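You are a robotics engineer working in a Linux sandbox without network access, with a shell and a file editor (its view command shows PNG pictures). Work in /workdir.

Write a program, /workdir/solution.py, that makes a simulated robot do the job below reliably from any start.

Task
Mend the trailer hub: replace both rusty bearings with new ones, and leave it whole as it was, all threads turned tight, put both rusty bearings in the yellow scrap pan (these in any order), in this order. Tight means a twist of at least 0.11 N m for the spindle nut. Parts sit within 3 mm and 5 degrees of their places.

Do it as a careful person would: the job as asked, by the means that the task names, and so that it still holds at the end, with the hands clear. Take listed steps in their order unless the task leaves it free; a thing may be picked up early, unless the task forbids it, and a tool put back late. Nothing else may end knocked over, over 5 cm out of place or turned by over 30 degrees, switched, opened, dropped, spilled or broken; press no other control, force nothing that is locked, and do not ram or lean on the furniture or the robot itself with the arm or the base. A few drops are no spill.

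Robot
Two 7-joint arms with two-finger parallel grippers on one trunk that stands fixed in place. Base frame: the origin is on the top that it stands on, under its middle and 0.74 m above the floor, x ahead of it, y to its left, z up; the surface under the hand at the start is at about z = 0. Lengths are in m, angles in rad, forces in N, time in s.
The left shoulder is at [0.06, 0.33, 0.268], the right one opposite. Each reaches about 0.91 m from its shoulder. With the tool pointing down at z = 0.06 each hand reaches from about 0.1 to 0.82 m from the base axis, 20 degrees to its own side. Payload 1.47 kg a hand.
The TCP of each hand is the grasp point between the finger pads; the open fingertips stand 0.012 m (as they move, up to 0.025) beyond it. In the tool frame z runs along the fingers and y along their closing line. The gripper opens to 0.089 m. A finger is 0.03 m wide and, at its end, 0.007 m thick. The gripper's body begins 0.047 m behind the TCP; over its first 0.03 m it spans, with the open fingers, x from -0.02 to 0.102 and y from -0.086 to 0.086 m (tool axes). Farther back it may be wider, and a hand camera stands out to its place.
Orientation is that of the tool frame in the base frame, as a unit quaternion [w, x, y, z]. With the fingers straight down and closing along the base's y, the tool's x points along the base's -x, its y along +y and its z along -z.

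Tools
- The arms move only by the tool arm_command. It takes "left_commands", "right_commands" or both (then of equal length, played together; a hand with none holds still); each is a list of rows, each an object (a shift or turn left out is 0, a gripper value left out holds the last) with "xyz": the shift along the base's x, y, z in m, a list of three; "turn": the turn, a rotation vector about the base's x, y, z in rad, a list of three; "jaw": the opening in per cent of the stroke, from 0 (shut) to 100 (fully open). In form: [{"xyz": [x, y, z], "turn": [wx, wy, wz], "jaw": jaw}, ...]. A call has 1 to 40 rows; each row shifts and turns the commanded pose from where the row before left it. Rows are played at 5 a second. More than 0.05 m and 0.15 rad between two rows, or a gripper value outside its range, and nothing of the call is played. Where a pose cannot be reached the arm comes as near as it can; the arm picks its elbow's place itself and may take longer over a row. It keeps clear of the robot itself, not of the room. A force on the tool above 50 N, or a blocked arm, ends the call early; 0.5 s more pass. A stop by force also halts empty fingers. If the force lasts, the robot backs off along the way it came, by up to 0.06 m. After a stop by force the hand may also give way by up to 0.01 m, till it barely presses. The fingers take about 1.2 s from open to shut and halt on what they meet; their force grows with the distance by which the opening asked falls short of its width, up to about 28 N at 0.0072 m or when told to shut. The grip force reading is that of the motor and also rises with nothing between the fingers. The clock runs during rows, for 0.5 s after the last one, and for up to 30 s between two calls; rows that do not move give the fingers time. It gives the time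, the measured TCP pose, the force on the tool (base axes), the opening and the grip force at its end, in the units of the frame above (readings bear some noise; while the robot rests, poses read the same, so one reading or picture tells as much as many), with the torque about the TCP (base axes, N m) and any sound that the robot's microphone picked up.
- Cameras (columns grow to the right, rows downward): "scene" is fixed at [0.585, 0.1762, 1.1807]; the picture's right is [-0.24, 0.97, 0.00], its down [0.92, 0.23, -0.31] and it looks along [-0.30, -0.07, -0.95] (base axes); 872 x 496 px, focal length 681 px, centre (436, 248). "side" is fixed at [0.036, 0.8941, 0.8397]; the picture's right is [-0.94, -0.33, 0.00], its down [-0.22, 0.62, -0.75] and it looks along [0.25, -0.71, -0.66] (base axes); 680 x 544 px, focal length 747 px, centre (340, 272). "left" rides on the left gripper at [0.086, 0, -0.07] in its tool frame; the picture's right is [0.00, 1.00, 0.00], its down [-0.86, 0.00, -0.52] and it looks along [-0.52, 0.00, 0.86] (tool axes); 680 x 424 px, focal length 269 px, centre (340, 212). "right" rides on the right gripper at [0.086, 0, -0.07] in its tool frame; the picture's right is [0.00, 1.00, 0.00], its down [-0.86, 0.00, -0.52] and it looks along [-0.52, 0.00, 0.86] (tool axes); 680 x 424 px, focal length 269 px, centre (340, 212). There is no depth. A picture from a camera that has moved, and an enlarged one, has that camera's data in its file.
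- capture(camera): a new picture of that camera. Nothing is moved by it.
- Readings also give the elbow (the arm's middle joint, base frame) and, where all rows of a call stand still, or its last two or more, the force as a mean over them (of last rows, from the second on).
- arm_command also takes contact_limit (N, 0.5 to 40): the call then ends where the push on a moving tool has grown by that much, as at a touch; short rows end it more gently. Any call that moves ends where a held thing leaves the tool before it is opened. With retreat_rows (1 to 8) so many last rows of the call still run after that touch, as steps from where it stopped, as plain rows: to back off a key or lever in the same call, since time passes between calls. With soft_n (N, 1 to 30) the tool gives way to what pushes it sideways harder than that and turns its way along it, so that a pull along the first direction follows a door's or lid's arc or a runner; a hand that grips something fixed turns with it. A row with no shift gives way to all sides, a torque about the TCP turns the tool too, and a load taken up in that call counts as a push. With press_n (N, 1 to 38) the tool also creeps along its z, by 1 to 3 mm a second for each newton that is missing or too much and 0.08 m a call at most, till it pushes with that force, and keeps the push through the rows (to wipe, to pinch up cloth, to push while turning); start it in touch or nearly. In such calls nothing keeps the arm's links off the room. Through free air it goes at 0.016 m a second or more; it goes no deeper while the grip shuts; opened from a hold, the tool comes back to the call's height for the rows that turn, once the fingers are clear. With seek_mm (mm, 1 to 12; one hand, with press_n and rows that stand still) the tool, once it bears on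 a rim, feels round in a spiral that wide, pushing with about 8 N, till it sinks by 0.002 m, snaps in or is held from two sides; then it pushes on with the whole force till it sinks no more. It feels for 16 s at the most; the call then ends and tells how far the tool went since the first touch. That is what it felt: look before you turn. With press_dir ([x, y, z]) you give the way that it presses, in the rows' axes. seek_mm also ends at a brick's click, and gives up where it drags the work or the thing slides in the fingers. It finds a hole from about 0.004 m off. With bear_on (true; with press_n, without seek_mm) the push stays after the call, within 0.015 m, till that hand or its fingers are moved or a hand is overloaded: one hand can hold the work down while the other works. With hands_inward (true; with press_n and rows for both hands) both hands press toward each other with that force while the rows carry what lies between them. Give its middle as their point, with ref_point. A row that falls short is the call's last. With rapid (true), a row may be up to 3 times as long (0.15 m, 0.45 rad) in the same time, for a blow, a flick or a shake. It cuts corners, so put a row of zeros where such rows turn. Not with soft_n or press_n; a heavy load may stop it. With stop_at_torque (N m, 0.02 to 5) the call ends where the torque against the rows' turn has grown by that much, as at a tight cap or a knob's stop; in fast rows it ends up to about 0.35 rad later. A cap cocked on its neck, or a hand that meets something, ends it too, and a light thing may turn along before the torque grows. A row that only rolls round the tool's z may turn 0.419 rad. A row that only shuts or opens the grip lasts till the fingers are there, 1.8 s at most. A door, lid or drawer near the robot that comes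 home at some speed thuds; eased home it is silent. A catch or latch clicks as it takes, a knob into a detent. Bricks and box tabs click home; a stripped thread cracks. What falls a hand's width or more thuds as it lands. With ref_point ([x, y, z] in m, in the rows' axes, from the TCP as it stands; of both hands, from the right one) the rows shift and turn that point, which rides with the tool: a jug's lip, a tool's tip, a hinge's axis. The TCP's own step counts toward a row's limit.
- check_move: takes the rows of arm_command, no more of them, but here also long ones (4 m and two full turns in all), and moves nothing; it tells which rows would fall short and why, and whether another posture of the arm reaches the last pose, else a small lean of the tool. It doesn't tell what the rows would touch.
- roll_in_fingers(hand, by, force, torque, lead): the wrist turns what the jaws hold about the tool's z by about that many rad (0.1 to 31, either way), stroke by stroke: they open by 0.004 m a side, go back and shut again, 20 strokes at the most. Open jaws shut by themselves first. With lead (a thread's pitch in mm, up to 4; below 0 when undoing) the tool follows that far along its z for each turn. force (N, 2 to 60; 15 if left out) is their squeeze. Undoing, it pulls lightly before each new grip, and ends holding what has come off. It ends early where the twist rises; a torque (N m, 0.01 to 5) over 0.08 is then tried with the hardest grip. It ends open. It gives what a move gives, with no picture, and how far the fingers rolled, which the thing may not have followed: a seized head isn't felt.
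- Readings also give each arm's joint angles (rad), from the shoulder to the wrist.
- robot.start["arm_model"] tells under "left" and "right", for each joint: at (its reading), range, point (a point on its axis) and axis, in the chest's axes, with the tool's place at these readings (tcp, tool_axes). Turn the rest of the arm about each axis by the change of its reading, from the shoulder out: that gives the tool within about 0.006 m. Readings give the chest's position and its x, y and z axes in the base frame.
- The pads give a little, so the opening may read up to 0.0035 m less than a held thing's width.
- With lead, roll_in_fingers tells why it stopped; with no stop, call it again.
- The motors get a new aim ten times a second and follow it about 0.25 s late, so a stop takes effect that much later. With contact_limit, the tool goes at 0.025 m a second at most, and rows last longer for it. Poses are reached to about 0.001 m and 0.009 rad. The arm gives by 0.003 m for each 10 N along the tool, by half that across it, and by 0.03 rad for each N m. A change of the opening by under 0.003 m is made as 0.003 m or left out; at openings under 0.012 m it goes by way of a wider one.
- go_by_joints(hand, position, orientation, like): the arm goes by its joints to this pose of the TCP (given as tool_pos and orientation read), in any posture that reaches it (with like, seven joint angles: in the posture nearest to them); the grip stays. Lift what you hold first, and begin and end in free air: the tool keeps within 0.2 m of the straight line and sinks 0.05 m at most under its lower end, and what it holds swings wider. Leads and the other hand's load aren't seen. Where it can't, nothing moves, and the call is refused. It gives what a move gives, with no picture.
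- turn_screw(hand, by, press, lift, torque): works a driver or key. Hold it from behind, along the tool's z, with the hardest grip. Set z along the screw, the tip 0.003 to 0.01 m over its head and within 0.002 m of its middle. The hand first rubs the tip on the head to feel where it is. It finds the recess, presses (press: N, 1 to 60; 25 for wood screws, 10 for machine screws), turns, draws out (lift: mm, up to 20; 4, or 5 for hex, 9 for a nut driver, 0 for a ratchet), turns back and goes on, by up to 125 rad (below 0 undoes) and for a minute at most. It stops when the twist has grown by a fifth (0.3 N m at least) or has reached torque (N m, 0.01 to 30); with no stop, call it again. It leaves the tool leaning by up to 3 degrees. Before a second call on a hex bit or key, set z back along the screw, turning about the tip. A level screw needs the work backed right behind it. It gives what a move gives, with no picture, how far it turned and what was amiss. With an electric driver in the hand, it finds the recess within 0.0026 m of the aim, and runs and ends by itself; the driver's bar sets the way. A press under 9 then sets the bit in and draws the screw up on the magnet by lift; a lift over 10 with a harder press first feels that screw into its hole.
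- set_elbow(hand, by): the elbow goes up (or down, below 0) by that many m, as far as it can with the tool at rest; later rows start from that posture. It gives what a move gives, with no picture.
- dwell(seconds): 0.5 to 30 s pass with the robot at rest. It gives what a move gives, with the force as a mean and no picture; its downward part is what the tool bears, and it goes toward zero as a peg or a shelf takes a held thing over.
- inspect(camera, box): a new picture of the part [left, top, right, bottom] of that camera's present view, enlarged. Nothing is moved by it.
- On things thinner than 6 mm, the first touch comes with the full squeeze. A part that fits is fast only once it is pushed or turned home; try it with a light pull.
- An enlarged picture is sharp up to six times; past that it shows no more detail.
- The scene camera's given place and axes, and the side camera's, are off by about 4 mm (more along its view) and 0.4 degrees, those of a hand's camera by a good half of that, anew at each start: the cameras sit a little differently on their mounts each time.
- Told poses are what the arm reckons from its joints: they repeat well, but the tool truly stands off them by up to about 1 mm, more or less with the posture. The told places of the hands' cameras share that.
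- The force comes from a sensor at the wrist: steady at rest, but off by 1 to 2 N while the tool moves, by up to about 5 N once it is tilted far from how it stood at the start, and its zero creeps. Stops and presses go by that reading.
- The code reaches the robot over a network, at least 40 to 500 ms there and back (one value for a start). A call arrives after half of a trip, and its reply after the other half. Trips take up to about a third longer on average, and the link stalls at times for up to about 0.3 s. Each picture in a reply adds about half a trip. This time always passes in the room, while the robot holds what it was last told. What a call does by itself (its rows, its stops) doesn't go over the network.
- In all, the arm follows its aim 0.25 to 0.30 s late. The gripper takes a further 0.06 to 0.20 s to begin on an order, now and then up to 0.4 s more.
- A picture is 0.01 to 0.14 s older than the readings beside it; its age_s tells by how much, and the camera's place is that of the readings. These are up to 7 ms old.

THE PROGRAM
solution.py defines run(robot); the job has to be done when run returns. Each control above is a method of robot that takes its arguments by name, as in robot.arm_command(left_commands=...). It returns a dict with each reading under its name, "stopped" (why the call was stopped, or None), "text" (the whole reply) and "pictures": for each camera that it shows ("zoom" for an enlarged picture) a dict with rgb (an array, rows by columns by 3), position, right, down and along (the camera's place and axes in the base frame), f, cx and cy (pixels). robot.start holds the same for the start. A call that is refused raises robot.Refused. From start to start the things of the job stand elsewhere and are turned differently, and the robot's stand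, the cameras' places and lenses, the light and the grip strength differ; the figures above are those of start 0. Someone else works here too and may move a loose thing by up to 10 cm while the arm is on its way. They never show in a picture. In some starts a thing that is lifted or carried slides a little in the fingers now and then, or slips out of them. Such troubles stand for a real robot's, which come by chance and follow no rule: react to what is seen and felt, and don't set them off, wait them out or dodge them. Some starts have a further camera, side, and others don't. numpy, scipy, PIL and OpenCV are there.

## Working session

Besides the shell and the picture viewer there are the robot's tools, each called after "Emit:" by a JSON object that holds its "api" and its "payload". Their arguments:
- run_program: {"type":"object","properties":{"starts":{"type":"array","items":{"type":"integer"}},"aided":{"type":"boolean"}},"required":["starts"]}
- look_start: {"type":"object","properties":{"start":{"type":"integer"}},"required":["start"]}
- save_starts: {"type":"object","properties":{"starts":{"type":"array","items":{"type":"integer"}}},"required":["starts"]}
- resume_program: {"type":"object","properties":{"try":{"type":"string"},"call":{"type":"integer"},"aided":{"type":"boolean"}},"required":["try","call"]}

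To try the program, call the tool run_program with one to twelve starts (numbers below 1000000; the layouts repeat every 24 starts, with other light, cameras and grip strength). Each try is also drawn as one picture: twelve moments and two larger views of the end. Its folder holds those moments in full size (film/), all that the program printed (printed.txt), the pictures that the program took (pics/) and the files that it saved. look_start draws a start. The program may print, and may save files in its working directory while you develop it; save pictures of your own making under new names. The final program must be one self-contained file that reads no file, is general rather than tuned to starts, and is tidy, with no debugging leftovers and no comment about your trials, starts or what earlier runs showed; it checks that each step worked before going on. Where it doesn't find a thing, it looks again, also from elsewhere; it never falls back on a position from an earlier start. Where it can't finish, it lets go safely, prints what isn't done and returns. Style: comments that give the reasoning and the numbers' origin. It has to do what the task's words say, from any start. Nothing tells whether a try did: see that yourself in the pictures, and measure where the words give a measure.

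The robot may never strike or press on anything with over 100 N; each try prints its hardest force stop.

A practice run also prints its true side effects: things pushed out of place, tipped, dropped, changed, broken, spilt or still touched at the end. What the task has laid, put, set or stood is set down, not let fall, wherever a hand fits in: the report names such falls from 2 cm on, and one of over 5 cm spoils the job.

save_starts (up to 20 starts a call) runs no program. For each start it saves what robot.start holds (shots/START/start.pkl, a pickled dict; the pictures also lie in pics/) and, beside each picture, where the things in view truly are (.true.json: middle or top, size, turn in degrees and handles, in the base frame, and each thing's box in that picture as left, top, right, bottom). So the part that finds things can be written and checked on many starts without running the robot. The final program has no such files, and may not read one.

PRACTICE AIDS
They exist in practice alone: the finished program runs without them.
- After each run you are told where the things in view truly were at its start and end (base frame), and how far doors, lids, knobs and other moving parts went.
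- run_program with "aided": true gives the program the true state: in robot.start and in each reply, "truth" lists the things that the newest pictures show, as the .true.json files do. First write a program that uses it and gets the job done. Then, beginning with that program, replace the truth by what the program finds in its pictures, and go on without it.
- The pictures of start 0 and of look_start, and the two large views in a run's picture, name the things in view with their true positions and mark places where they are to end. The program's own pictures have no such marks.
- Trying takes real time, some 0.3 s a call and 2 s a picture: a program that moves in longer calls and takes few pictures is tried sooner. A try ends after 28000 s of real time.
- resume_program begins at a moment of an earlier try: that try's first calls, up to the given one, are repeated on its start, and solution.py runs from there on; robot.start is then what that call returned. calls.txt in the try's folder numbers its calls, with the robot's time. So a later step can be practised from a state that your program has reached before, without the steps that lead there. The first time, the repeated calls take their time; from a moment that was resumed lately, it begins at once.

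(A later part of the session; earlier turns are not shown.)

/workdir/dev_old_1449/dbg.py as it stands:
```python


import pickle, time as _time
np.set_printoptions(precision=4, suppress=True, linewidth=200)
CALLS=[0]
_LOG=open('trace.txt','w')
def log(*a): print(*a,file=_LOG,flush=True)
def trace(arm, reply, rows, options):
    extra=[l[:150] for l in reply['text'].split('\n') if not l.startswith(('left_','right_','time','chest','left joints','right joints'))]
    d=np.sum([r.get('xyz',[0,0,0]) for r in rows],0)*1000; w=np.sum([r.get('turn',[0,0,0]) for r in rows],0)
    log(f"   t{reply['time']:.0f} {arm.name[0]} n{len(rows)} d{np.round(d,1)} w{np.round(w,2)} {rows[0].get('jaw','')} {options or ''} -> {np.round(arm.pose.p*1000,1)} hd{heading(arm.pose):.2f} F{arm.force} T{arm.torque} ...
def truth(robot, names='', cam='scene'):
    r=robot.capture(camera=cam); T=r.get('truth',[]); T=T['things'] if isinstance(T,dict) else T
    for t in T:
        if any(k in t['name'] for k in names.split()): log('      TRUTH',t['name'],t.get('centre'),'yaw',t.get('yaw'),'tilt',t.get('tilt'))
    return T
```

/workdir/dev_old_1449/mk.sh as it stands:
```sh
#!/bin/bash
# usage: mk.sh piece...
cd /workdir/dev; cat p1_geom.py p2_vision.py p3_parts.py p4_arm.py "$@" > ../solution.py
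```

```bash
cd /workdir; ls; ls runs | tail -20; wc -l dev/p*.py dev/dbg.py; cat dev/mk.sh; cat dev/tr.sh
```

```text
dev
dev_old_1449
pics
runs
shots
solution.py
start0
024_start38
024_start39
024_start41
024_start42
024_start44
024_start46
024_start47
025_start26
026_start25
026_start26
026_start27
026_start28
027_start1
027_start26
027_start27
027_start28
027_start29
027_start30
027_start34
027_start35
  237 dev/p1_geom.py
  291 dev/p2_vision.py
   32 dev/p3_parts.py
  214 dev/p4_arm.py
  115 dev/p5_search.py
  134 dev/p6_bench.py
  280 dev/p7_look.py
  477 dev/p8_job.py
   19 dev/dbg.py
 1799 total
#!/bin/bash
# usage: mk.sh [final] [extra pieces]
cd /workdir/dev
P="p1_geom.py p2_vision.py p3_parts.py p4_arm.py p5_search.py p6_bench.py p7_look.py p8_job.py"
if [ "$1" = final ]; then cat $P | grep -v '#DBG' > ../solution.py; else cat $P dbg.py "$@" > ../solution.py; fi
cd /tmp && python3 -m pyflakes /workdir/solution.py 2>/dev/null; python3 -c "import ast;ast.parse(open('/workdir/solution.py').read())"; wc -l /workdir/solution.py
#!/bin/bash
# tr.sh run  -> summary lines of trace
grep -v "^    t" runs/$1/trace.txt | sed 's/  */ /g; s/np.float64//g; s/\[ /[/g; s/ \]/]/g; s/\([0-9][0-9]\.[0-9]\)[0-9]\+/\1/g; s/\(0\.[0-9][0-9]\)[0-9]\+/\1/g' | cut -c1-${2:-170}
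```

```bash
cd /workdir; cat dev/p1_geom.py dev/p2_vision.py
```

```text
import contextlib
import functools
import itertools

import cv2
import numpy as np
from scipy.ndimage import maximum_filter1d
from scipy.spatial.transform import Rotation

MM = 0.001
UP = np.array([0.0, 0.0, 1.0])


# ---------------------------------------------------------------- poses

def unit(v):
    return v / (np.linalg.norm(v, axis=-1, keepdims=True) + 1e-12)


def turn(vector):
    return Rotation.from_rotvec(vector).as_matrix()


def turn_of(matrix):
    return Rotation.from_matrix(matrix).as_rotvec()


def wrap(angle, period=2 * np.pi):
    return (angle + period / 2) % period - period / 2


def swing(a, b):
    """The shortest rotation that takes the direction a into b."""
    axis = np.cross(a, b)
    if np.linalg.norm(axis) < 1e-9:
        axis = np.cross(a, [0.6, 0.8, 0.0]) * 1e-9
    return turn(axis / np.linalg.norm(axis) * np.arctan2(np.linalg.norm(axis), a @ b))


class Pose:
    """A rigid frame: origin p, axes as the columns of R."""

    def __init__(self, p=(0, 0, 0), R=None):
        self.p = np.array(p, float)
        self.R = np.eye(3) if R is None else np.array(R, float)

    def __matmul__(self, other):
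        return Pose(self.p + self.R @ other.p, self.R @ other.R)

    def inverse(self):
        return Pose(-self.R.T @ self.p, self.R.T)

    def to_world(self, points):
        return np.asarray(points) @ self.R.T + self.p

    def to_local(self, points):
        return (np.asarray(points) - self.p) @ self.R

    def moved(self, shift=(0, 0, 0), by=(0, 0, 0)):
        """Shifted, and turned about its own origin, both in the outer frame's axes."""
        return Pose(self.p + shift, turn(by) @ self.R)

    def raised(self, height):
        return self.moved(height * UP)

    @property
    def axis(self):
        return self.R[:, 2]

    @property
    def tilt(self):
        return float(np.arccos(np.clip(self.R[2, 2], -1, 1)))

    @property
    def yaw(self):
        x = swing(self.axis, UP) @ self.R[:, 0]
        return float(np.arctan2(x[1], x[0]))


def level_pose(p, yaw=0.0):
    return Pose(p, turn(yaw * UP))


def tool_axes(yaw, lean=0.0):
    """Fingers down, turned about the vertical, then leant about their closing line.

    The camera stands out towards yaw + pi, and a lean above 0 lifts it.
    """
    return turn(yaw * UP) @ np.diag([-1.0, 1.0, -1.0]) @ turn([0, lean, 0])


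# ---------------------------------------------------------------- shapes

def box_distance(points, low, high):
    gap = np.maximum(np.asarray(low) - points, points - np.asarray(high))
    return np.linalg.norm(np.maximum(gap, 0), axis=-1) + np.minimum(gap.max(axis=-1), 0)


def line_edge(a, b, spacing=1.5 * MM):
    """Points along a straight edge, each row as point and tangent."""
    a, b = np.array(a, float), np.array(b, float)
    n = int(np.clip(np.linalg.norm(b - a) / spacing, 2, 80))
    points = a + ((np.arange(n) + 0.5) / n)[:, None] * (b - a)
    return np.hstack([points, np.tile(unit(b - a), (n, 1))])


def placed(edges, pose):
    return np.hstack([pose.to_world(edges[:, :3]), edges[:, 3:] @ pose.R.T])


def loop_edge(corners, spacing=1.5 * MM):
    return np.vstack([line_edge(a, b, spacing) for a, b in zip(corners, np.roll(corners, -1, 0))])


def ring_edge(radius, z, most=120):
    a = np.linspace(0, 2 * np.pi, int(np.clip(4.2 * radius / MM, 12, most)), endpoint=False)
    c, s = np.cos(a), np.sin(a)
    return np.c_[radius * c, radius * s, z + 0 * a, -s, c, 0 * a]


def wall_edges(radius, low, high, eye):
    """The two lines in which a cylinder's wall turns away from the eye."""
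    if np.hypot(*eye[:2]) < 1.05 * radius:
        return []
    angles = np.arctan2(eye[1], eye[0]) + np.arccos(radius / np.hypot(*eye[:2])) * np.array([-1, 1])
    return [line_edge([x, y, low], [x, y, high]) for x, y in radius * np.c_[np.cos(angles), np.sin(angles)]]


class Turned:
    """A solid of revolution about its z axis.

    profile: its section as (radius, z) in mm, the outer wall running upward.
    marks: further circles that show on it.
    """

    CELL, MARGIN = 0.2 * MM, 30 * MM

    def __init__(self, profile, marks=()):
        self.profile = np.array(profile, float) * MM
        self.radius, self.top = self.profile.max(axis=0)
        self.foot = self.profile[:, 1].min()
        circles = [c for c in [*self.profile, *np.reshape(marks, (-1, 2)) * MM] if c[0] > 0]
        self.rims = np.vstack([ring_edge(r, z) for r, z in circles])
        sides = zip(self.profile, np.roll(self.profile, -1, 0))
        self.walls = [(a[0], a[1], b[1]) for a, b in sides if a[0] == b[0] > 0 and b[1] > a[1]]
        section = loop_edge(np.c_[self.profile, 0 * self.profile[:, 0]])[:, :2]
        self.surface = np.vstack([ring_edge(r, z, most=240)[:, :3] for r, z in [*self.profile, *section]])
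        # The signed distance is looked up in a table over (radius, z).
        self.origin = np.array([0, self.foot - self.MARGIN])
        size = ((np.array([self.radius, self.top]) + self.MARGIN - self.origin) / self.CELL).astype(int)
        solid = np.zeros(size[::-1], np.uint8)
        cv2.fillPoly(solid, [np.round((self.profile - self.origin) / self.CELL).astype(np.int32)], 1)
        self.table = self.CELL * (cv2.distanceTransform(1 - solid, cv2.DIST_L2, 5)
                                  - np.maximum(cv2.distanceTransform(solid, cv2.DIST_L2, 5) - 1, 0))

    def distance(self, points):
        cell = np.stack([np.hypot(points[..., 0], points[..., 1]), points[..., 2] - self.origin[1]], -1) / self.CELL
        inside = np.clip(cell, 0, np.array(self.table.shape[::-1]) - 1)
        index = np.round(inside).astype(int)
        return self.table[index[..., 1], index[..., 0]] + self.CELL * np.linalg.norm(cell - inside, axis=-1)

    def edges(self, eye):
        return np.vstack([self.rims] + [line for wall in self.walls for line in wall_edges(*wall, eye)])


class Nut(Turned):
    """A hexagon with a bore; two of its flats face along y."""

    def __init__(self, flats, height, bore):
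        r, h = flats / 2, height / 2
        super().__init__([(bore / 2, -h), (r * 1.155, -h), (r * 1.155, h), (bore / 2, h)])
        a = np.arange(6) * np.pi / 3
        self.apothem, self.normals = r * MM, np.c_[-np.sin(a), np.cos(a), 0 * a]
        ends = [np.c_[self.radius * np.cos(a), self.radius * np.sin(a), z + 0 * a] for z in (self.foot, self.top)]
        self.surface = self.surface[self.distance(self.surface) < 0.5 * MM]
        self.rims = np.vstack([ring_edge(bore / 2 * MM, z) for z in (self.foot, self.top)]
                              + [loop_edge(end) for end in ends] + [line_edge(*pair) for pair in zip(*ends)])

    def distance(self, points):
        return np.maximum(super().distance(points), (points @ self.normals.T).max(axis=-1) - self.apothem)

    def edges(self, eye):
        return self.rims


class Hub(Turned):
    """The hub body: turned, with four wheel studs on its flange, at 45 degrees to its x axis."""

    def __init__(self, profile, stud, pitch_radius):
        super().__init__(profile)
        self.stud = Turned(stud)
        self.seats = pitch_radius * MM * np.array(list(itertools.product((-1, 1), (-1, 1), (0,)))) / np.sqrt(2)
        self.surface = np.vstack([self.surface] + [self.stud.surface + s for s in self.seats])

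    def distance(self, points):
        folded = np.concatenate([np.abs(points[..., :2]), points[..., 2:]], -1)
        return np.minimum(super().distance(points), self.stud.distance(folded - self.seats[-1]))

    def edges(self, eye):
        return np.vstack([super().edges(eye)] + [self.stud.edges(eye - s) + np.r_[s, 0, 0, 0] for s in self.seats])


class Slab:
    """A box that shows by its upper rim; sizes in mm."""

    def __init__(self, low, high):
        self.low, self.high = np.array(low) * MM, np.array(high) * MM
        (x0, y0, _), (x1, y1, z) = self.low, self.high
        self.rims = loop_edge(np.array([(x0, y0, z), (x1, y0, z), (x1, y1, z), (x0, y1, z)]), 3 * MM)
        self.surface = np.array(list(itertools.product(np.linspace(x0, x1, int((x1 - x0) / 0.0014) + 2),
                                                       np.linspace(y0, y1, int((y1 - y0) / 0.0014) + 2), [z])))

    def distance(self, points):
        return box_distance(points, self.low, self.high)

    def edges(self, eye):
        return self.rims

    def covers(self, points, margin=0.0):
        return box_distance(points[..., :2], self.low[:2], self.high[:2]) <= margin


class Group:
    """Several (shape, pose) members that move as one."""

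    def __init__(self, members):
        self.members = members

    def surface(self):
        return np.vstack([pose.to_world(shape.surface) for shape, pose in self.members])

    def distance(self, points):
        return np.min([shape.distance(pose.to_local(points)) for shape, pose in self.members], axis=0)

    def edges(self, eye):
        return np.vstack([placed(shape.edges(pose.to_local(eye)), pose) for shape, pose in self.members])


# ---------------------------------------------------------------- the hand's own shape

def tip_reach(width):
    """How far the fingertips stand beyond the TCP: they swing on 55 mm links, from 12 mm when open."""
    return np.sqrt(0.055 ** 2 - (width / 2 - 0.009) ** 2) - 0.030


def hand_boxes(width):
    """The hand as boxes (low, high) in the tool frame, measured in pictures of it; the pads come first."""
    w, t = width / 2 / MM, tip_reach(width) / MM
    knuckle = 55 + 0.72 * w
    finger = [((-15, w, t - 9), (15, w + 7, t)),
              ((-15, w, t - 42), (15, w + 13, t - 9)),
              ((-14, w + 2, t - 54), (14, w + 26, t - 42)),
              ((-14, w + 2, t - 88), (14, knuckle, t - 54))]
    boxes = [box for low, high in finger
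             for box in ((low, high), ((low[0], -high[1], low[2]), (high[0], -low[1], high[2])))]
    boxes += [((-22, -50, -85), (28, 50, -47)),       # palm
              ((-38, -50, -160), (38, 50, -85)),      # motor
              ((-56, -17, -120), (-30, 17, -82)),     # plug
              ((-45, -45, -290), (45, 45, -160)),     # wrist
              ((38, -6, -126), (80, 6, -88)),         # camera bracket
              ((74, -15, -98), (108, 15, -64))]       # camera
    return np.array(boxes) * MM


def hand_points(width):
    """Points over the hand's surface, at most 7 mm apart: closer than the thinnest thing around, a stud."""
    clouds = []
    for low, high in hand_boxes(width):
        lines = [np.linspace(a, b, 2 + int((b - a) / 0.007)) for a, b in zip(low, high)]
        grid = np.stack(np.meshgrid(*lines), -1).reshape(-1, 3)
        clouds.append(grid[box_distance(grid, low, high) > -1e-6])
    return np.vstack(clouds)


# ---------------------------------------------------------------- pictures

# The least and most hue (degrees), saturation and brightness (as a share of the picture's median).
RED = ((-25, 0.5, 0.2), (27, 1, 9))         # the cap, and rust
YELLOW = ((32, 0.55, 0.6), (60, 1, 9))      # the pan; the board's wood stays under a saturation of 0.5
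DARK = ((-180, 0, 0.3), (180, 0.35, 0.72))  # the mat
PALE = ((-180, 0, 1.15), (180, 0.28, 9))    # the leaflet

TABLE = np.array([(0.0, -0.66), (0.74, 0.66)])  # the part of the top ahead of the trunk that the hands reach


def on_table(points):
    return box_distance(points[..., :2], *TABLE) <= 0


def lookup(image, uv):
    flat = uv.reshape(-1, 2).astype(np.float32)
    padded = np.resize(flat, (len(flat) // 1000 + 1, 1000, 2))
    values = cv2.remap(image, padded, None, cv2.INTER_LINEAR, borderMode=cv2.BORDER_CONSTANT)
    return values.reshape(-1, image.shape[2])[:len(flat)].reshape(*uv.shape[:-1], -1)


class Mount:
    """How a camera truly sits, as a shift and turn in its own axes, with what is still unsure of it."""

    def __init__(self, shift, tilt):
        self.error = np.zeros(6)
        self.covariance = np.diag([shift] * 3 + [tilt] * 3) ** 2


class View:
    """One picture with its camera, and the hand that may stand in front of it."""

    def __init__(self, picture, mount, tool=None, width=None):
        self.rgb, self.f = picture["rgb"], picture["f"]
        self.centre = np.array([picture["cx"], picture["cy"]]) - 0.5
        axes = np.column_stack([picture["right"], picture["down"], picture["along"]])
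        self.told = Pose(picture["position"], Rotation.from_matrix(axes).as_matrix())
        self.mount, self.tool, self.width = mount, tool, width
        self.size = np.array(self.rgb.shape[1::-1])
        self.fields = {}

    def camera(self, error=None):
        error = self.mount.error if error is None else error
        return self.told @ Pose(error[:3], turn(error[3:]))

    def project(self, points, error=None):
        local = self.camera(error).to_local(points)
        return self.centre + self.f * local[..., :2] / np.maximum(local[..., 2:], 1e-3)

    def painted(self, paint):
        """Which pixels have one of the colours RED, YELLOW, DARK or PALE."""
        hue, saturation, value = cv2.split(cv2.cvtColor(cv2.blur(self.rgb, (3, 3)), cv2.COLOR_RGB2HSV))
        colour = np.dstack([wrap(2.0 * hue, 360), saturation / 255, value / np.median(value)])
        return np.all((colour >= paint[0]) & (colour <= paint[1]), axis=2).astype(np.uint8)

    def share_of(self, paint, points):
        """The share of the points in view that have a colour."""
        points = points[self.shows(points)]
        return lookup(self.painted(paint)[..., None], self.project(points)).mean() if len(points) else 0.0

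    def patches(self, paint, z, least):
        """The middles, on the level z, of the largest patches of a colour that cover so many square metres."""
        _, _, stats, middles = cv2.connectedComponentsWithStats(cv2.erode(self.painted(paint), np.ones((3, 3))))
        found = [(area / self.pixels_per_metre(p) ** 2, p)
                 for area, p in zip(stats[1:, 4], self.on_plane(middles[1:], z)) if on_table(p)]
        return [p for area, p in sorted(found, key=lambda patch: -patch[0])[:3] if area > least]

    def on_plane(self, uv, z):
        camera = self.camera()
        rays = np.concatenate([(uv - self.centre) / self.f, np.ones_like(uv[..., :1])], -1) @ camera.R.T
        return camera.p + rays * (z - camera.p[2]) / np.minimum(rays[..., 2:], -1e-3)

    def pixels_per_metre(self, point):
        return self.f / max(self.camera().to_local(point)[2], 0.02)

    def box_around(self, point, size):
        """The box for an enlargement that shows so many metres from top to bottom; past six times it gains nothing."""
        half = self.size / 2 * np.clip(size * self.pixels_per_metre(point) / self.size[1], 1 / 6, 1)
        middle = np.clip(self.project(point), half, self.size - half)
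        return [int(round(v)) for v in (*(middle - half), *(middle + half))]

    def shows(self, points):
        """Whether points lie in the picture and not behind the hand's own fingers."""
        uv = self.project(points)
        seen = np.all((uv > 3) & (uv < self.size - 4), axis=-1)
        if self.tool is not None:
            eye = self.tool.to_local(self.camera().p)
            rays = self.tool.to_local(points) - eye + 1e-9
            for low, high in hand_boxes(self.width)[:9]:
                a, b = (low - eye) / rays, (high - eye) / rays
                enter = np.minimum(a, b).max(axis=-1)
                seen &= ~((enter < np.maximum(a, b).min(axis=-1)) & (enter > 0) & (enter < 0.97))
        return seen

    def thin_edges(self):
        """Edges one pixel wide, as their direction at twice its angle, so that light and dark sides count alike."""
        image = cv2.GaussianBlur(np.log(self.rgb.astype(np.float32) + 30), (0, 0), 1.2)
        gx, gy = cv2.Scharr(image, -1, 1, 0) / 32, cv2.Scharr(image, -1, 0, 1) / 32
        field = np.dstack([(gx * gx - gy * gy).sum(2), 2 * (gx * gy).sum(2)])
        power = np.linalg.norm(field, axis=2, keepdims=True)
        angle = np.arctan2(field[..., 1], field[..., 0]) / 2
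        across = np.dstack([np.cos(angle), np.sin(angle)])
        grid = np.dstack(np.meshgrid(*map(np.arange, self.size)))
        ridge = (power >= lookup(power, grid + across)) & (power > lookup(power, grid - across))
        # An edge counts by half where it is five times as steep as the picture's grain.
        grain = max(25 * np.percentile(power, 35), 0.008 ** 2)
        return (ridge * field / (power + grain)).astype(np.float32)

    def cornered(self, points, radius, known):
        """How much the edges around each point run in different directions, apart from those of known bodies."""
        field, scale = self.edge_field(1).copy(), self.pixels_per_metre(points.mean(axis=0))
        covered = np.zeros(field.shape[:2], np.uint8)
        for shape, pose in known:
            surface = pose.to_world(shape.surface)
            u, v = self.project(surface[self.shows(surface)]).round().astype(int).T
            covered[v, u] = 1
        field[cv2.dilate(covered, np.ones((int(0.006 * scale) + 1,) * 2)) > 0] = 0
        window = (int(2.2 * radius * scale),) * 2
        mixed = cv2.blur(np.linalg.norm(field, axis=2), window) - np.linalg.norm(cv2.blur(field, window), axis=2)
        return lookup(mixed[..., None], self.project(points))[:, 0]

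    def edge_field(self, blur):
        """The thin edges spread by so many pixels, scaled so that a clear straight edge peaks near 1."""
        blur = round(max(blur, 0.7), 1)
        if not self.fields:
            self.fields[0] = self.thin_edges()
        if blur not in self.fields:
            self.fields[blur] = cv2.GaussianBlur(self.fields[0], (0, 0), blur) * np.float32(blur * 2.5)
        return self.fields[blur]

    def normals(self, edges):
        """Unit normals in the picture of edge points given as rows of point and tangent."""
        along = unit(self.project(edges[:, :3] + 1e-4 * edges[:, 3:]) - self.project(edges[:, :3]))
        return np.c_[-along[:, 1], along[:, 0]]

    def response(self, uv, normals, blur):
        doubled = np.c_[normals[:, 0] ** 2 - normals[:, 1] ** 2, 2 * normals[:, 0] * normals[:, 1]]
        found = lookup(self.edge_field(blur), uv)
        return found[..., 0] * np.float32(doubled[:, 0]) + found[..., 1] * np.float32(doubled[:, 1])


RAY_STEPS = np.cumsum(np.minimum(0.4 * 1.12 ** np.arange(60), 3.0)) * MM


def unhidden(points, eye, bodies):
    """Whether the lines from points to the eye pass all (shape, pose) bodies."""
    rays = points[:, None] + RAY_STEPS[:, None] * unit(eye - points)[:, None]
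    free = np.ones(len(points), bool)
    for shape, pose in bodies:
        free[free] = shape.distance(pose.to_local(rays[free])).min(axis=1) > -0.25 * MM
    return free


def thinned(rows, most):
    return rows[np.linspace(0, len(rows) - 1, min(len(rows), most)).round().astype(int)]


def seen_edges(view, shape, pose, others=(), most=1200):
    """The edge points of a shape, in its own frame, that a view should show."""
    eye = view.camera().p
    edges = thinned(shape.edges(pose.to_local(eye)), most)
    edges = edges[view.shows(pose.to_world(edges[:, :3]))]
    return edges[unhidden(pose.to_world(edges[:, :3]), eye, [(shape, pose), *others])]


def agreement(found, normals):
    """The mean response of an outline in the direction where it is weakest, so that no straight edge passes for it."""
    angles = np.arange(4) * np.pi / 4
    weights = (normals @ [np.cos(angles), np.sin(angles)]) ** 4 + 1e-3
    return (np.clip(found, -0.3, 1) @ np.float32(weights / weights.sum(axis=0))).min(axis=-1)


def match(views, shape, pose, others=(), slack=0.25 * MM):
    """The share of a shape's visible outline that lies on edges, in the view where it is least."""
    shares = []
    for view in views:
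        edges = placed(seen_edges(view, shape, pose, others), pose)
        if len(edges) > 25:
            blur, normals = max(slack * view.pixels_per_metre(pose.p), 1.0), view.normals(edges)
            shares.append(agreement(view.response(view.project(edges[:, :3]), normals, blur), normals))
    return float(min(shares, default=0.0))


def fit(views, shape, pose, spread, others=(), windows=(1.5, 0.8, 0.4, 0.2), axes=np.eye(3), calibrate=False):
    """Pull a shape's outline onto the pictures' edges, in ever narrower windows (mm).

    spread: how far the pose may be off, as three shifts and three turns, along and about the axes.
    With calibrate, the mount of the views' camera is refined along with the pose.
    """
    mount = views[0].mount
    size = 12 if calibrate else 6
    prior = np.zeros((12, 12))
    for block in (slice(0, 3), slice(3, 6)):
        prior[block, block] = axes @ np.diag(1 / np.maximum(spread[block], 1e-5) ** 2) @ axes.T
    prior[6:, 6:] = np.linalg.inv(mount.covariance)
    prior, state = prior[:size, :size], np.zeros(size)
    stiffness = prior

    def pixels(view, edges, x):
        error = mount.error + x[6:] if calibrate else None
        return view.project(pose.moved(x[:3], x[3:6]).to_world(edges[:, :3]), error)

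    for window in windows:
        now = pose.moved(state[:3], state[3:6])
        tracks = []
        for view in views:
            edges = seen_edges(view, shape, now, others)
            if len(edges):
                normals, uv = view.normals(placed(edges, now)), pixels(view, edges, state)
                slopes = np.column_stack([((pixels(view, edges, state + 1e-5 * e) - uv) * normals).sum(1) / 1e-5
                                          for e in np.eye(size)])
                tracks.append((view, edges, normals, slopes, max(window * MM * view.pixels_per_metre(now.p), 0.8)))
        for _ in range(6):
            stiffness, pull = prior.copy(), -prior @ state
            for view, edges, normals, slopes, reach in tracks:
                offsets = np.arange(-3 * reach, 3 * reach + 0.01, min(reach / 2, 1.0))[:, None]
                found = view.response(pixels(view, edges, state) + offsets[..., None] * normals, normals, 0.7)
                found = np.maximum(found, 0) ** 2 * np.exp(-0.5 * (offsets / reach) ** 2) * (offsets[1] - offsets[0])
                total = found.sum(0) + 1e-9
                # Neighbouring points share their errors, so each counts as if it were off by 3 pixels.
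                weight = total / (total + 0.3) / 3.0 ** 2
                stiffness += slopes.T @ (slopes * weight[:, None])
                pull += slopes.T @ (weight * (found * offsets).sum(0) / total)
            state += 1.4 * np.linalg.solve(stiffness, pull)
    if calibrate:
        mount.error = mount.error + state[6:]
        mount.covariance = np.linalg.inv(stiffness)[6:, 6:]
    return pose.moved(state[:3], state[3:6])


def scan(view, shape, pose, shifts, slack, others=()):
    """How well the outline of a shape matches at each of many shifts from a pose."""
    edges = placed(thinned(seen_edges(view, shape, pose, others, 320), 120), pose)
    if len(edges) < 20:
        return np.zeros(len(shifts))
    camera = view.camera()
    x, y, z = np.float32(camera.to_local(edges[:, :3]).T)[:, None] + np.float32(shifts @ camera.R).T[..., None]
    uv = np.dstack([x, y]) * (view.f / np.maximum(z, 1e-3))[..., None] + np.float32(view.centre)
    normals = view.normals(edges)
    return agreement(view.response(uv, normals, slack * view.pixels_per_metre(pose.p)), normals)


def square_grid(reach, step):
    line = np.arange(-round(reach / step), round(reach / step) + 1) * step
    return np.array(list(itertools.product(line, line, [0.0])))


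def best_shift(views, shape, pose, reach, others=(), slack=0.6 * MM):
    """The pose, shifted in the level to where its outline matches best."""
    shifts = square_grid(reach, 1 * MM)
    scores = sum(scan(view, shape, pose, shifts, slack, others) for view in views)
    return pose.moved(shifts[np.argmax(scores)])
```

```bash
cd /workdir; cat dev/p3_parts.py dev/p4_arm.py
```

```text
# ---------------------------------------------------------------- the parts
# Sections in mm, measured in enlarged pictures of the parts; a loose part's origin is its middle.

def ring(half, marks=()):
    """A ring with two like faces, from the upper half of its section."""
    return Turned([(r, -z) for r, z in half[::-1]] + half, [(r, side * z) for r, z in marks for side in (-1, 1)])


BEARING = ring([(20.5, 8), (19.5, 9), (13.5, 9), (12.85, 8.1)], marks=[(15.4, 9), (16.4, 9)])
SPACER = ring([(16, 17), (13.5, 17), (12.85, 16.1)])
WASHER = ring([(18, 3), (10.8, 3), (10.3, 2.1)])
NUT = Nut(30, 15, 20)
CAP = Turned([(26.2, -25), (29.35, -25), (29.35, 19.5), (27.85, 23), (0, 25), (0, 15), (26.2, 15)])
HUB = Hub([(20.85, -27), (29.35, -27), (29.35, -23), (56, -23), (56, -15), (29.35, -15), (29.35, 19), (26, 19),
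           (26, 26), (25, 27), (21.8, 27), (20.85, 25.8), (20.85, 19), (16.7, 19), (16.7, -15), (20.85, -15)],
          stud=[(0, -15), (5, -15), (5, 2), (4, 3), (0, 3)], pitch_radius=45)
SPINDLE = Turned([(0, 25), (33.7, 25), (33.7, 31), (16, 31), (16, 67), (12.5, 67), (12.5, 132.5), (10, 137),
                  (10, 152.5), (8, 155), (0, 155)])

# The larger things have their origin on the table.
PLATE = Slab((-60, -80, 15), (60, 80, 25))
PLANK = Slab((-110, -340, 0), (110, 340, 15))
MAT = Slab((-100, -138, 15), (100, 130, 17))    # on the plank, with the stand beyond its +y edge
BOARD = Group([(PLANK, Pose()), (MAT, Pose())])
PAN_FLOOR = Slab((-50, -70, 0), (50, 70, 4))
PAN = Group([(PAN_FLOOR, Pose())]
            + [(wall, level_pose((0, 0, 0), yaw)) for yaw in (0, np.pi)
               for wall in (Slab((51, -75, 0), (55, 75, 28)), Slab((-55, 71, 0), (55, 75, 28)))])
# An A3 sheet on a prop that leans it back at 60 degrees.
LEAFLET = Group([(Slab((0, -210, -2), (297, 210, 0)), Pose([-0.06, 0, 0.008], turn([0, -np.pi / 3, 0])))])


# ---------------------------------------------------------------- one arm

class Trouble(Exception):
    """A step failed in a way that a new look and another try may mend."""


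class Slipped(Trouble):
    """The part has left the fingers."""


class Stuck(Exception):
    """There is nothing left to try."""


STILL = [{"xyz": [0, 0, 0]}]


def heading(tool):
    """The yaw, as tool_axes takes it, of a tool that may lean."""
    x = swing(tool.axis, -UP) @ tool.R[:, 0]
    return float(np.arctan2(-x[1], -x[0]))


def rows_through(poses, step, turn_step=0.14):
    """Rows for arm_command that lead through the poses, none longer than the steps."""
    rows = []
    for a, b in zip(poses, poses[1:]):
        shift, by = b.p - a.p, turn_of(b.R @ a.R.T)
        n = int(max(np.linalg.norm(shift) / step, np.linalg.norm(by) / turn_step)) + 1
        rows += [{"xyz": (shift / n).tolist(), "turn": (by / n).tolist()}] * n
    return rows


def roll_rows(angle, step, rise=0.0):
    """Rows that turn the tool about the vertical, and lift it evenly meanwhile."""
    n = int(abs(angle) / step) + 1
    return [{"xyz": [0, 0, rise / n], "turn": [0, 0, angle / n]}] * n


class Arm:
    STROKE = 0.089
    GIVE = np.array([0.15, 0.15, 0.3]) * MM   # per newton, across and along the upright tool, from the robot's data
    EYE = np.array([0.086, 0, -0.07])         # the camera's place in the tool frame

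    def __init__(self, robot, name):
        self.robot, self.name = robot, name
        self.foot = np.add(robot.start["arm_model"][name]["point"][0], robot.start["chest position"])[:2]
        self.side = np.sign(self.foot[1])
        self.read(robot.start)
        self.mount = Mount(2.5 * MM, 0.005)
        self.first_view = self.look()
        self.held = None    # the part in the fingers
        self.hold = None    # its pose in the tool's frame
        self.zero = self.force    # the force when the hand was last known to touch nothing

    def read(self, reply):
        w, x, y, z = reply[self.name + "_orientation"]
        self.pose = Pose(reply[self.name + "_tool_pos"], Rotation.from_quat([x, y, z, w]).as_matrix())
        self.force = np.array(reply[self.name + "_wrist_force"])
        self.torque = np.array(reply[self.name + "_torque"])
        self.width = reply[self.name + "_grip_width"]
        self.joints = reply[self.name + "_joint angles"]

    @property
    def load(self):
        """Where the held part is."""
        return self.pose @ self.hold

    def cloud(self):
        """Points over the hand and what it holds, in the tool's frame."""
        carried = [self.hold.to_world(thinned(self.held.shape.surface, 3000))] if self.held else []
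        return np.vstack([hand_points(self.width)] + carried)

    def play(self, rows, **options):
        """Play rows, and tell whether a force or torque stopped them."""
        for first in range(0, len(rows), 40):
            reply = self.robot.arm_command(**{self.name + "_commands": rows[first:first + 40]}, **options)
            self.read(reply)
            trace(self, reply, rows[first:first + 40], options)  #DBG
            if self.held and ("left the tool" in reply["text"] or self.width < 0.7 * self.held.width):
                raise Slipped(f"the {self.held.name} left the fingers")
            if reply["stopped"]:
                return True
            if "out of reach" in reply["text"]:
                raise Trouble(f"the {self.name} hand fell short of its place")
        return False

    def set_jaws(self, width):
        self.play([{"jaw": float(np.clip(100 * width / self.STROKE, 0, 100))}])

    def rest(self):
        """Stand still for the mean of a few force readings."""
        self.play(STILL * 3)
        return self.force

    def shift(self, by, step=10 * MM, **options):
        return self.play(rows_through([self.pose, self.pose.moved(by)], step), **options)

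    def probe(self, depth):
        """The force after a short step down, or up if below 0. It is read at rest, where it is true to 0.2 N."""
        self.play([{"xyz": [0, 0, -depth]}] + STILL * 3)
        return self.force

    def ease(self, zero, axes=(1, 1, 1)):
        """Give way to what pushes the tool, until the force is within 1 N of zero along the axes."""
        for _ in range(4):
            push = (self.force - zero) * axes
            if np.linalg.norm(push) < 1:
                return
            self.play([{"xyz": (push * self.GIVE).tolist()}] + STILL * 3)

    def settle(self, goal):
        """Take up what a move in free air has left between the tool and its goal.

        Every move overshoots by some 0.3 mm, so a small remainder is only halved.
        """
        for _ in range(3):
            miss, by = goal.p - self.pose.p, turn_of(goal.R @ self.pose.R.T)
            if np.linalg.norm(miss) < 0.5 * MM and np.linalg.norm(by) < 0.012:
                return
            share = 0.5 if np.linalg.norm(miss) < 1.2 * MM else 0.9
            rows = rows_through([self.pose, self.pose.moved(share * miss, share * by)], 10 * MM)
            if self.play(rows, contact_limit=10):
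                break
        if np.linalg.norm(goal.p - self.pose.p) > 2 * MM or np.linalg.norm(goal.R - self.pose.R) > 0.04:
            raise Trouble(f"the {self.name} hand does not get to its place")

    def sink(self, floor, zero):
        """Go down until the tool bears on something with 4 N, or to the height floor; tell whether it bears.

        While the tool moves its force is off by up to 2 N, so a stop counts only once a probe at rest confirms it.
        A push from the side is a chamfer leading the way, and is followed.
        """
        for _ in range(10):
            if not self.shift(min(floor - self.pose.p[2], 0) * UP, 2 * MM, contact_limit=4):
                if self.rest()[2] - zero[2] < 1:
                    return False
            for _ in range(4):
                push = self.probe(1 * MM) - zero
                if np.linalg.norm(push[:2]) > 1.5:
                    self.ease(zero, (1, 1, 0))
                    push = self.force - zero
                if push[2] > 4:
                    return True
                if push[2] < 1:
                    break
        return True

    def bearing_of(self, tool):
        """The direction from the arm's foot to its wrist, 0.2 m behind the TCP."""
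        x, y = (tool.p - 0.2 * tool.axis)[:2] - self.foot
        return np.arctan2(y, x)

    def winding(self, tool):
        """About what the last joint reads: 0 with the camera facing away from the arm's foot, its stops near pi."""
        return wrap(heading(tool) - self.bearing_of(tool) - np.pi)

    def unwound(self, point):
        """The yaw at which the last joint is in the middle of its range, with the tool upright over a point."""
        return self.bearing_of(Pose(point, tool_axes(0))) + np.pi

    @property
    def contorted(self):
        """Whether the joints have wandered from the plain posture, by a wrist turned over or a twisted upper arm."""
        return abs(wrap(self.side * self.joints[6] - self.winding(self.pose))) > 1.2 or abs(self.joints[2]) > 1.3

    def go_by_joints(self, goal):
        """Go to a pose in the plain posture: upper arm upright, forearm level, hand down."""
        like = [-self.side * self.bearing_of(goal), 0, 0, 1.6, 0, 1.6, self.side * self.winding(goal)]
        x, y, z, w = Rotation.from_matrix(goal.R).as_quat().tolist()
        self.read(self.robot.go_by_joints(hand=self.name, position=goal.p.tolist(), orientation=[w, x, y, z],
                                          like=[float(angle) for angle in like]))
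        log("  JOINTS", self.name, self.pose.p, np.array(self.joints))  #DBG

    def strain(self, tool):
        """How awkward a pose is, from 0: by the tool's lean, the last joint's turn, and a wrist too near or far."""
        reach = np.linalg.norm((tool.p - 0.2 * tool.axis)[:2] - self.foot)
        winding = abs(self.winding(tool))
        return (np.pi - tool.tilt + 0.1 * winding ** 2 + 20 * max(winding - 2.4, 0)
                + 30 * max(0.22 - reach, 0) + 15 * max(reach - 0.55, 0))

    def path(self, goal):
        """Poses along a line that stays off the arm's own foot, rolling the way that keeps the wrist off its stops."""
        start = self.pose
        wound = self.side * self.joints[6] + wrap(self.winding(start) - self.side * self.joints[6])
        roll = self.winding(goal) - wound + wrap(self.bearing_of(goal) - self.bearing_of(start))
        nearest = min(0.2, *[np.linalg.norm(end.p[:2] - self.foot) for end in (start, goal)])
        count = int(max(np.linalg.norm(goal.p - start.p) / 0.02, abs(roll) / 0.12,
                        np.linalg.norm(goal.axis - start.axis) / 0.1)) + 2
        poses = []
        for t in np.linspace(0, 1, count):
            p = start.p + t * (goal.p - start.p)
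            p[:2] = self.foot + unit(p[:2] - self.foot) * max(np.linalg.norm(p[:2] - self.foot), nearest)
            axis = unit(start.axis + t * (goal.axis - start.axis))
            poses.append(Pose(p, swing(-UP, axis) @ tool_axes(heading(start) + t * roll)))
        return poses

    def can_follow(self, poses):
        """Ask the robot whether it reaches a way through the poses, thinned out to what one call takes."""
        rows = rows_through([self.pose, *thinned(np.array(poses), 39)], np.inf, np.inf)
        text = self.robot.check_move(**{self.name + "_commands": rows})["text"]
        if "fall short" in text: log("   check", self.name, poses[-1].p, round(heading(poses[-1]), 2), round(np.pi - poses[-1].tilt, 2), text[:260])  #DBG
        return "fall short" not in text

    def look(self, point=None, size=np.inf):
        """A picture from the hand's camera, enlarged to show so many metres around a point."""
        if point is None:
            picture = self.robot.capture(camera=self.name)["pictures"][self.name]
        else:
            point = self.first_view.tool.to_world(self.pose.to_local(point))
            picture = self.robot.inspect(camera=self.name, box=self.first_view.box_around(point, size))["pictures"]["zoom"]
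        return View(picture, self.mount, self.pose, self.width)
```

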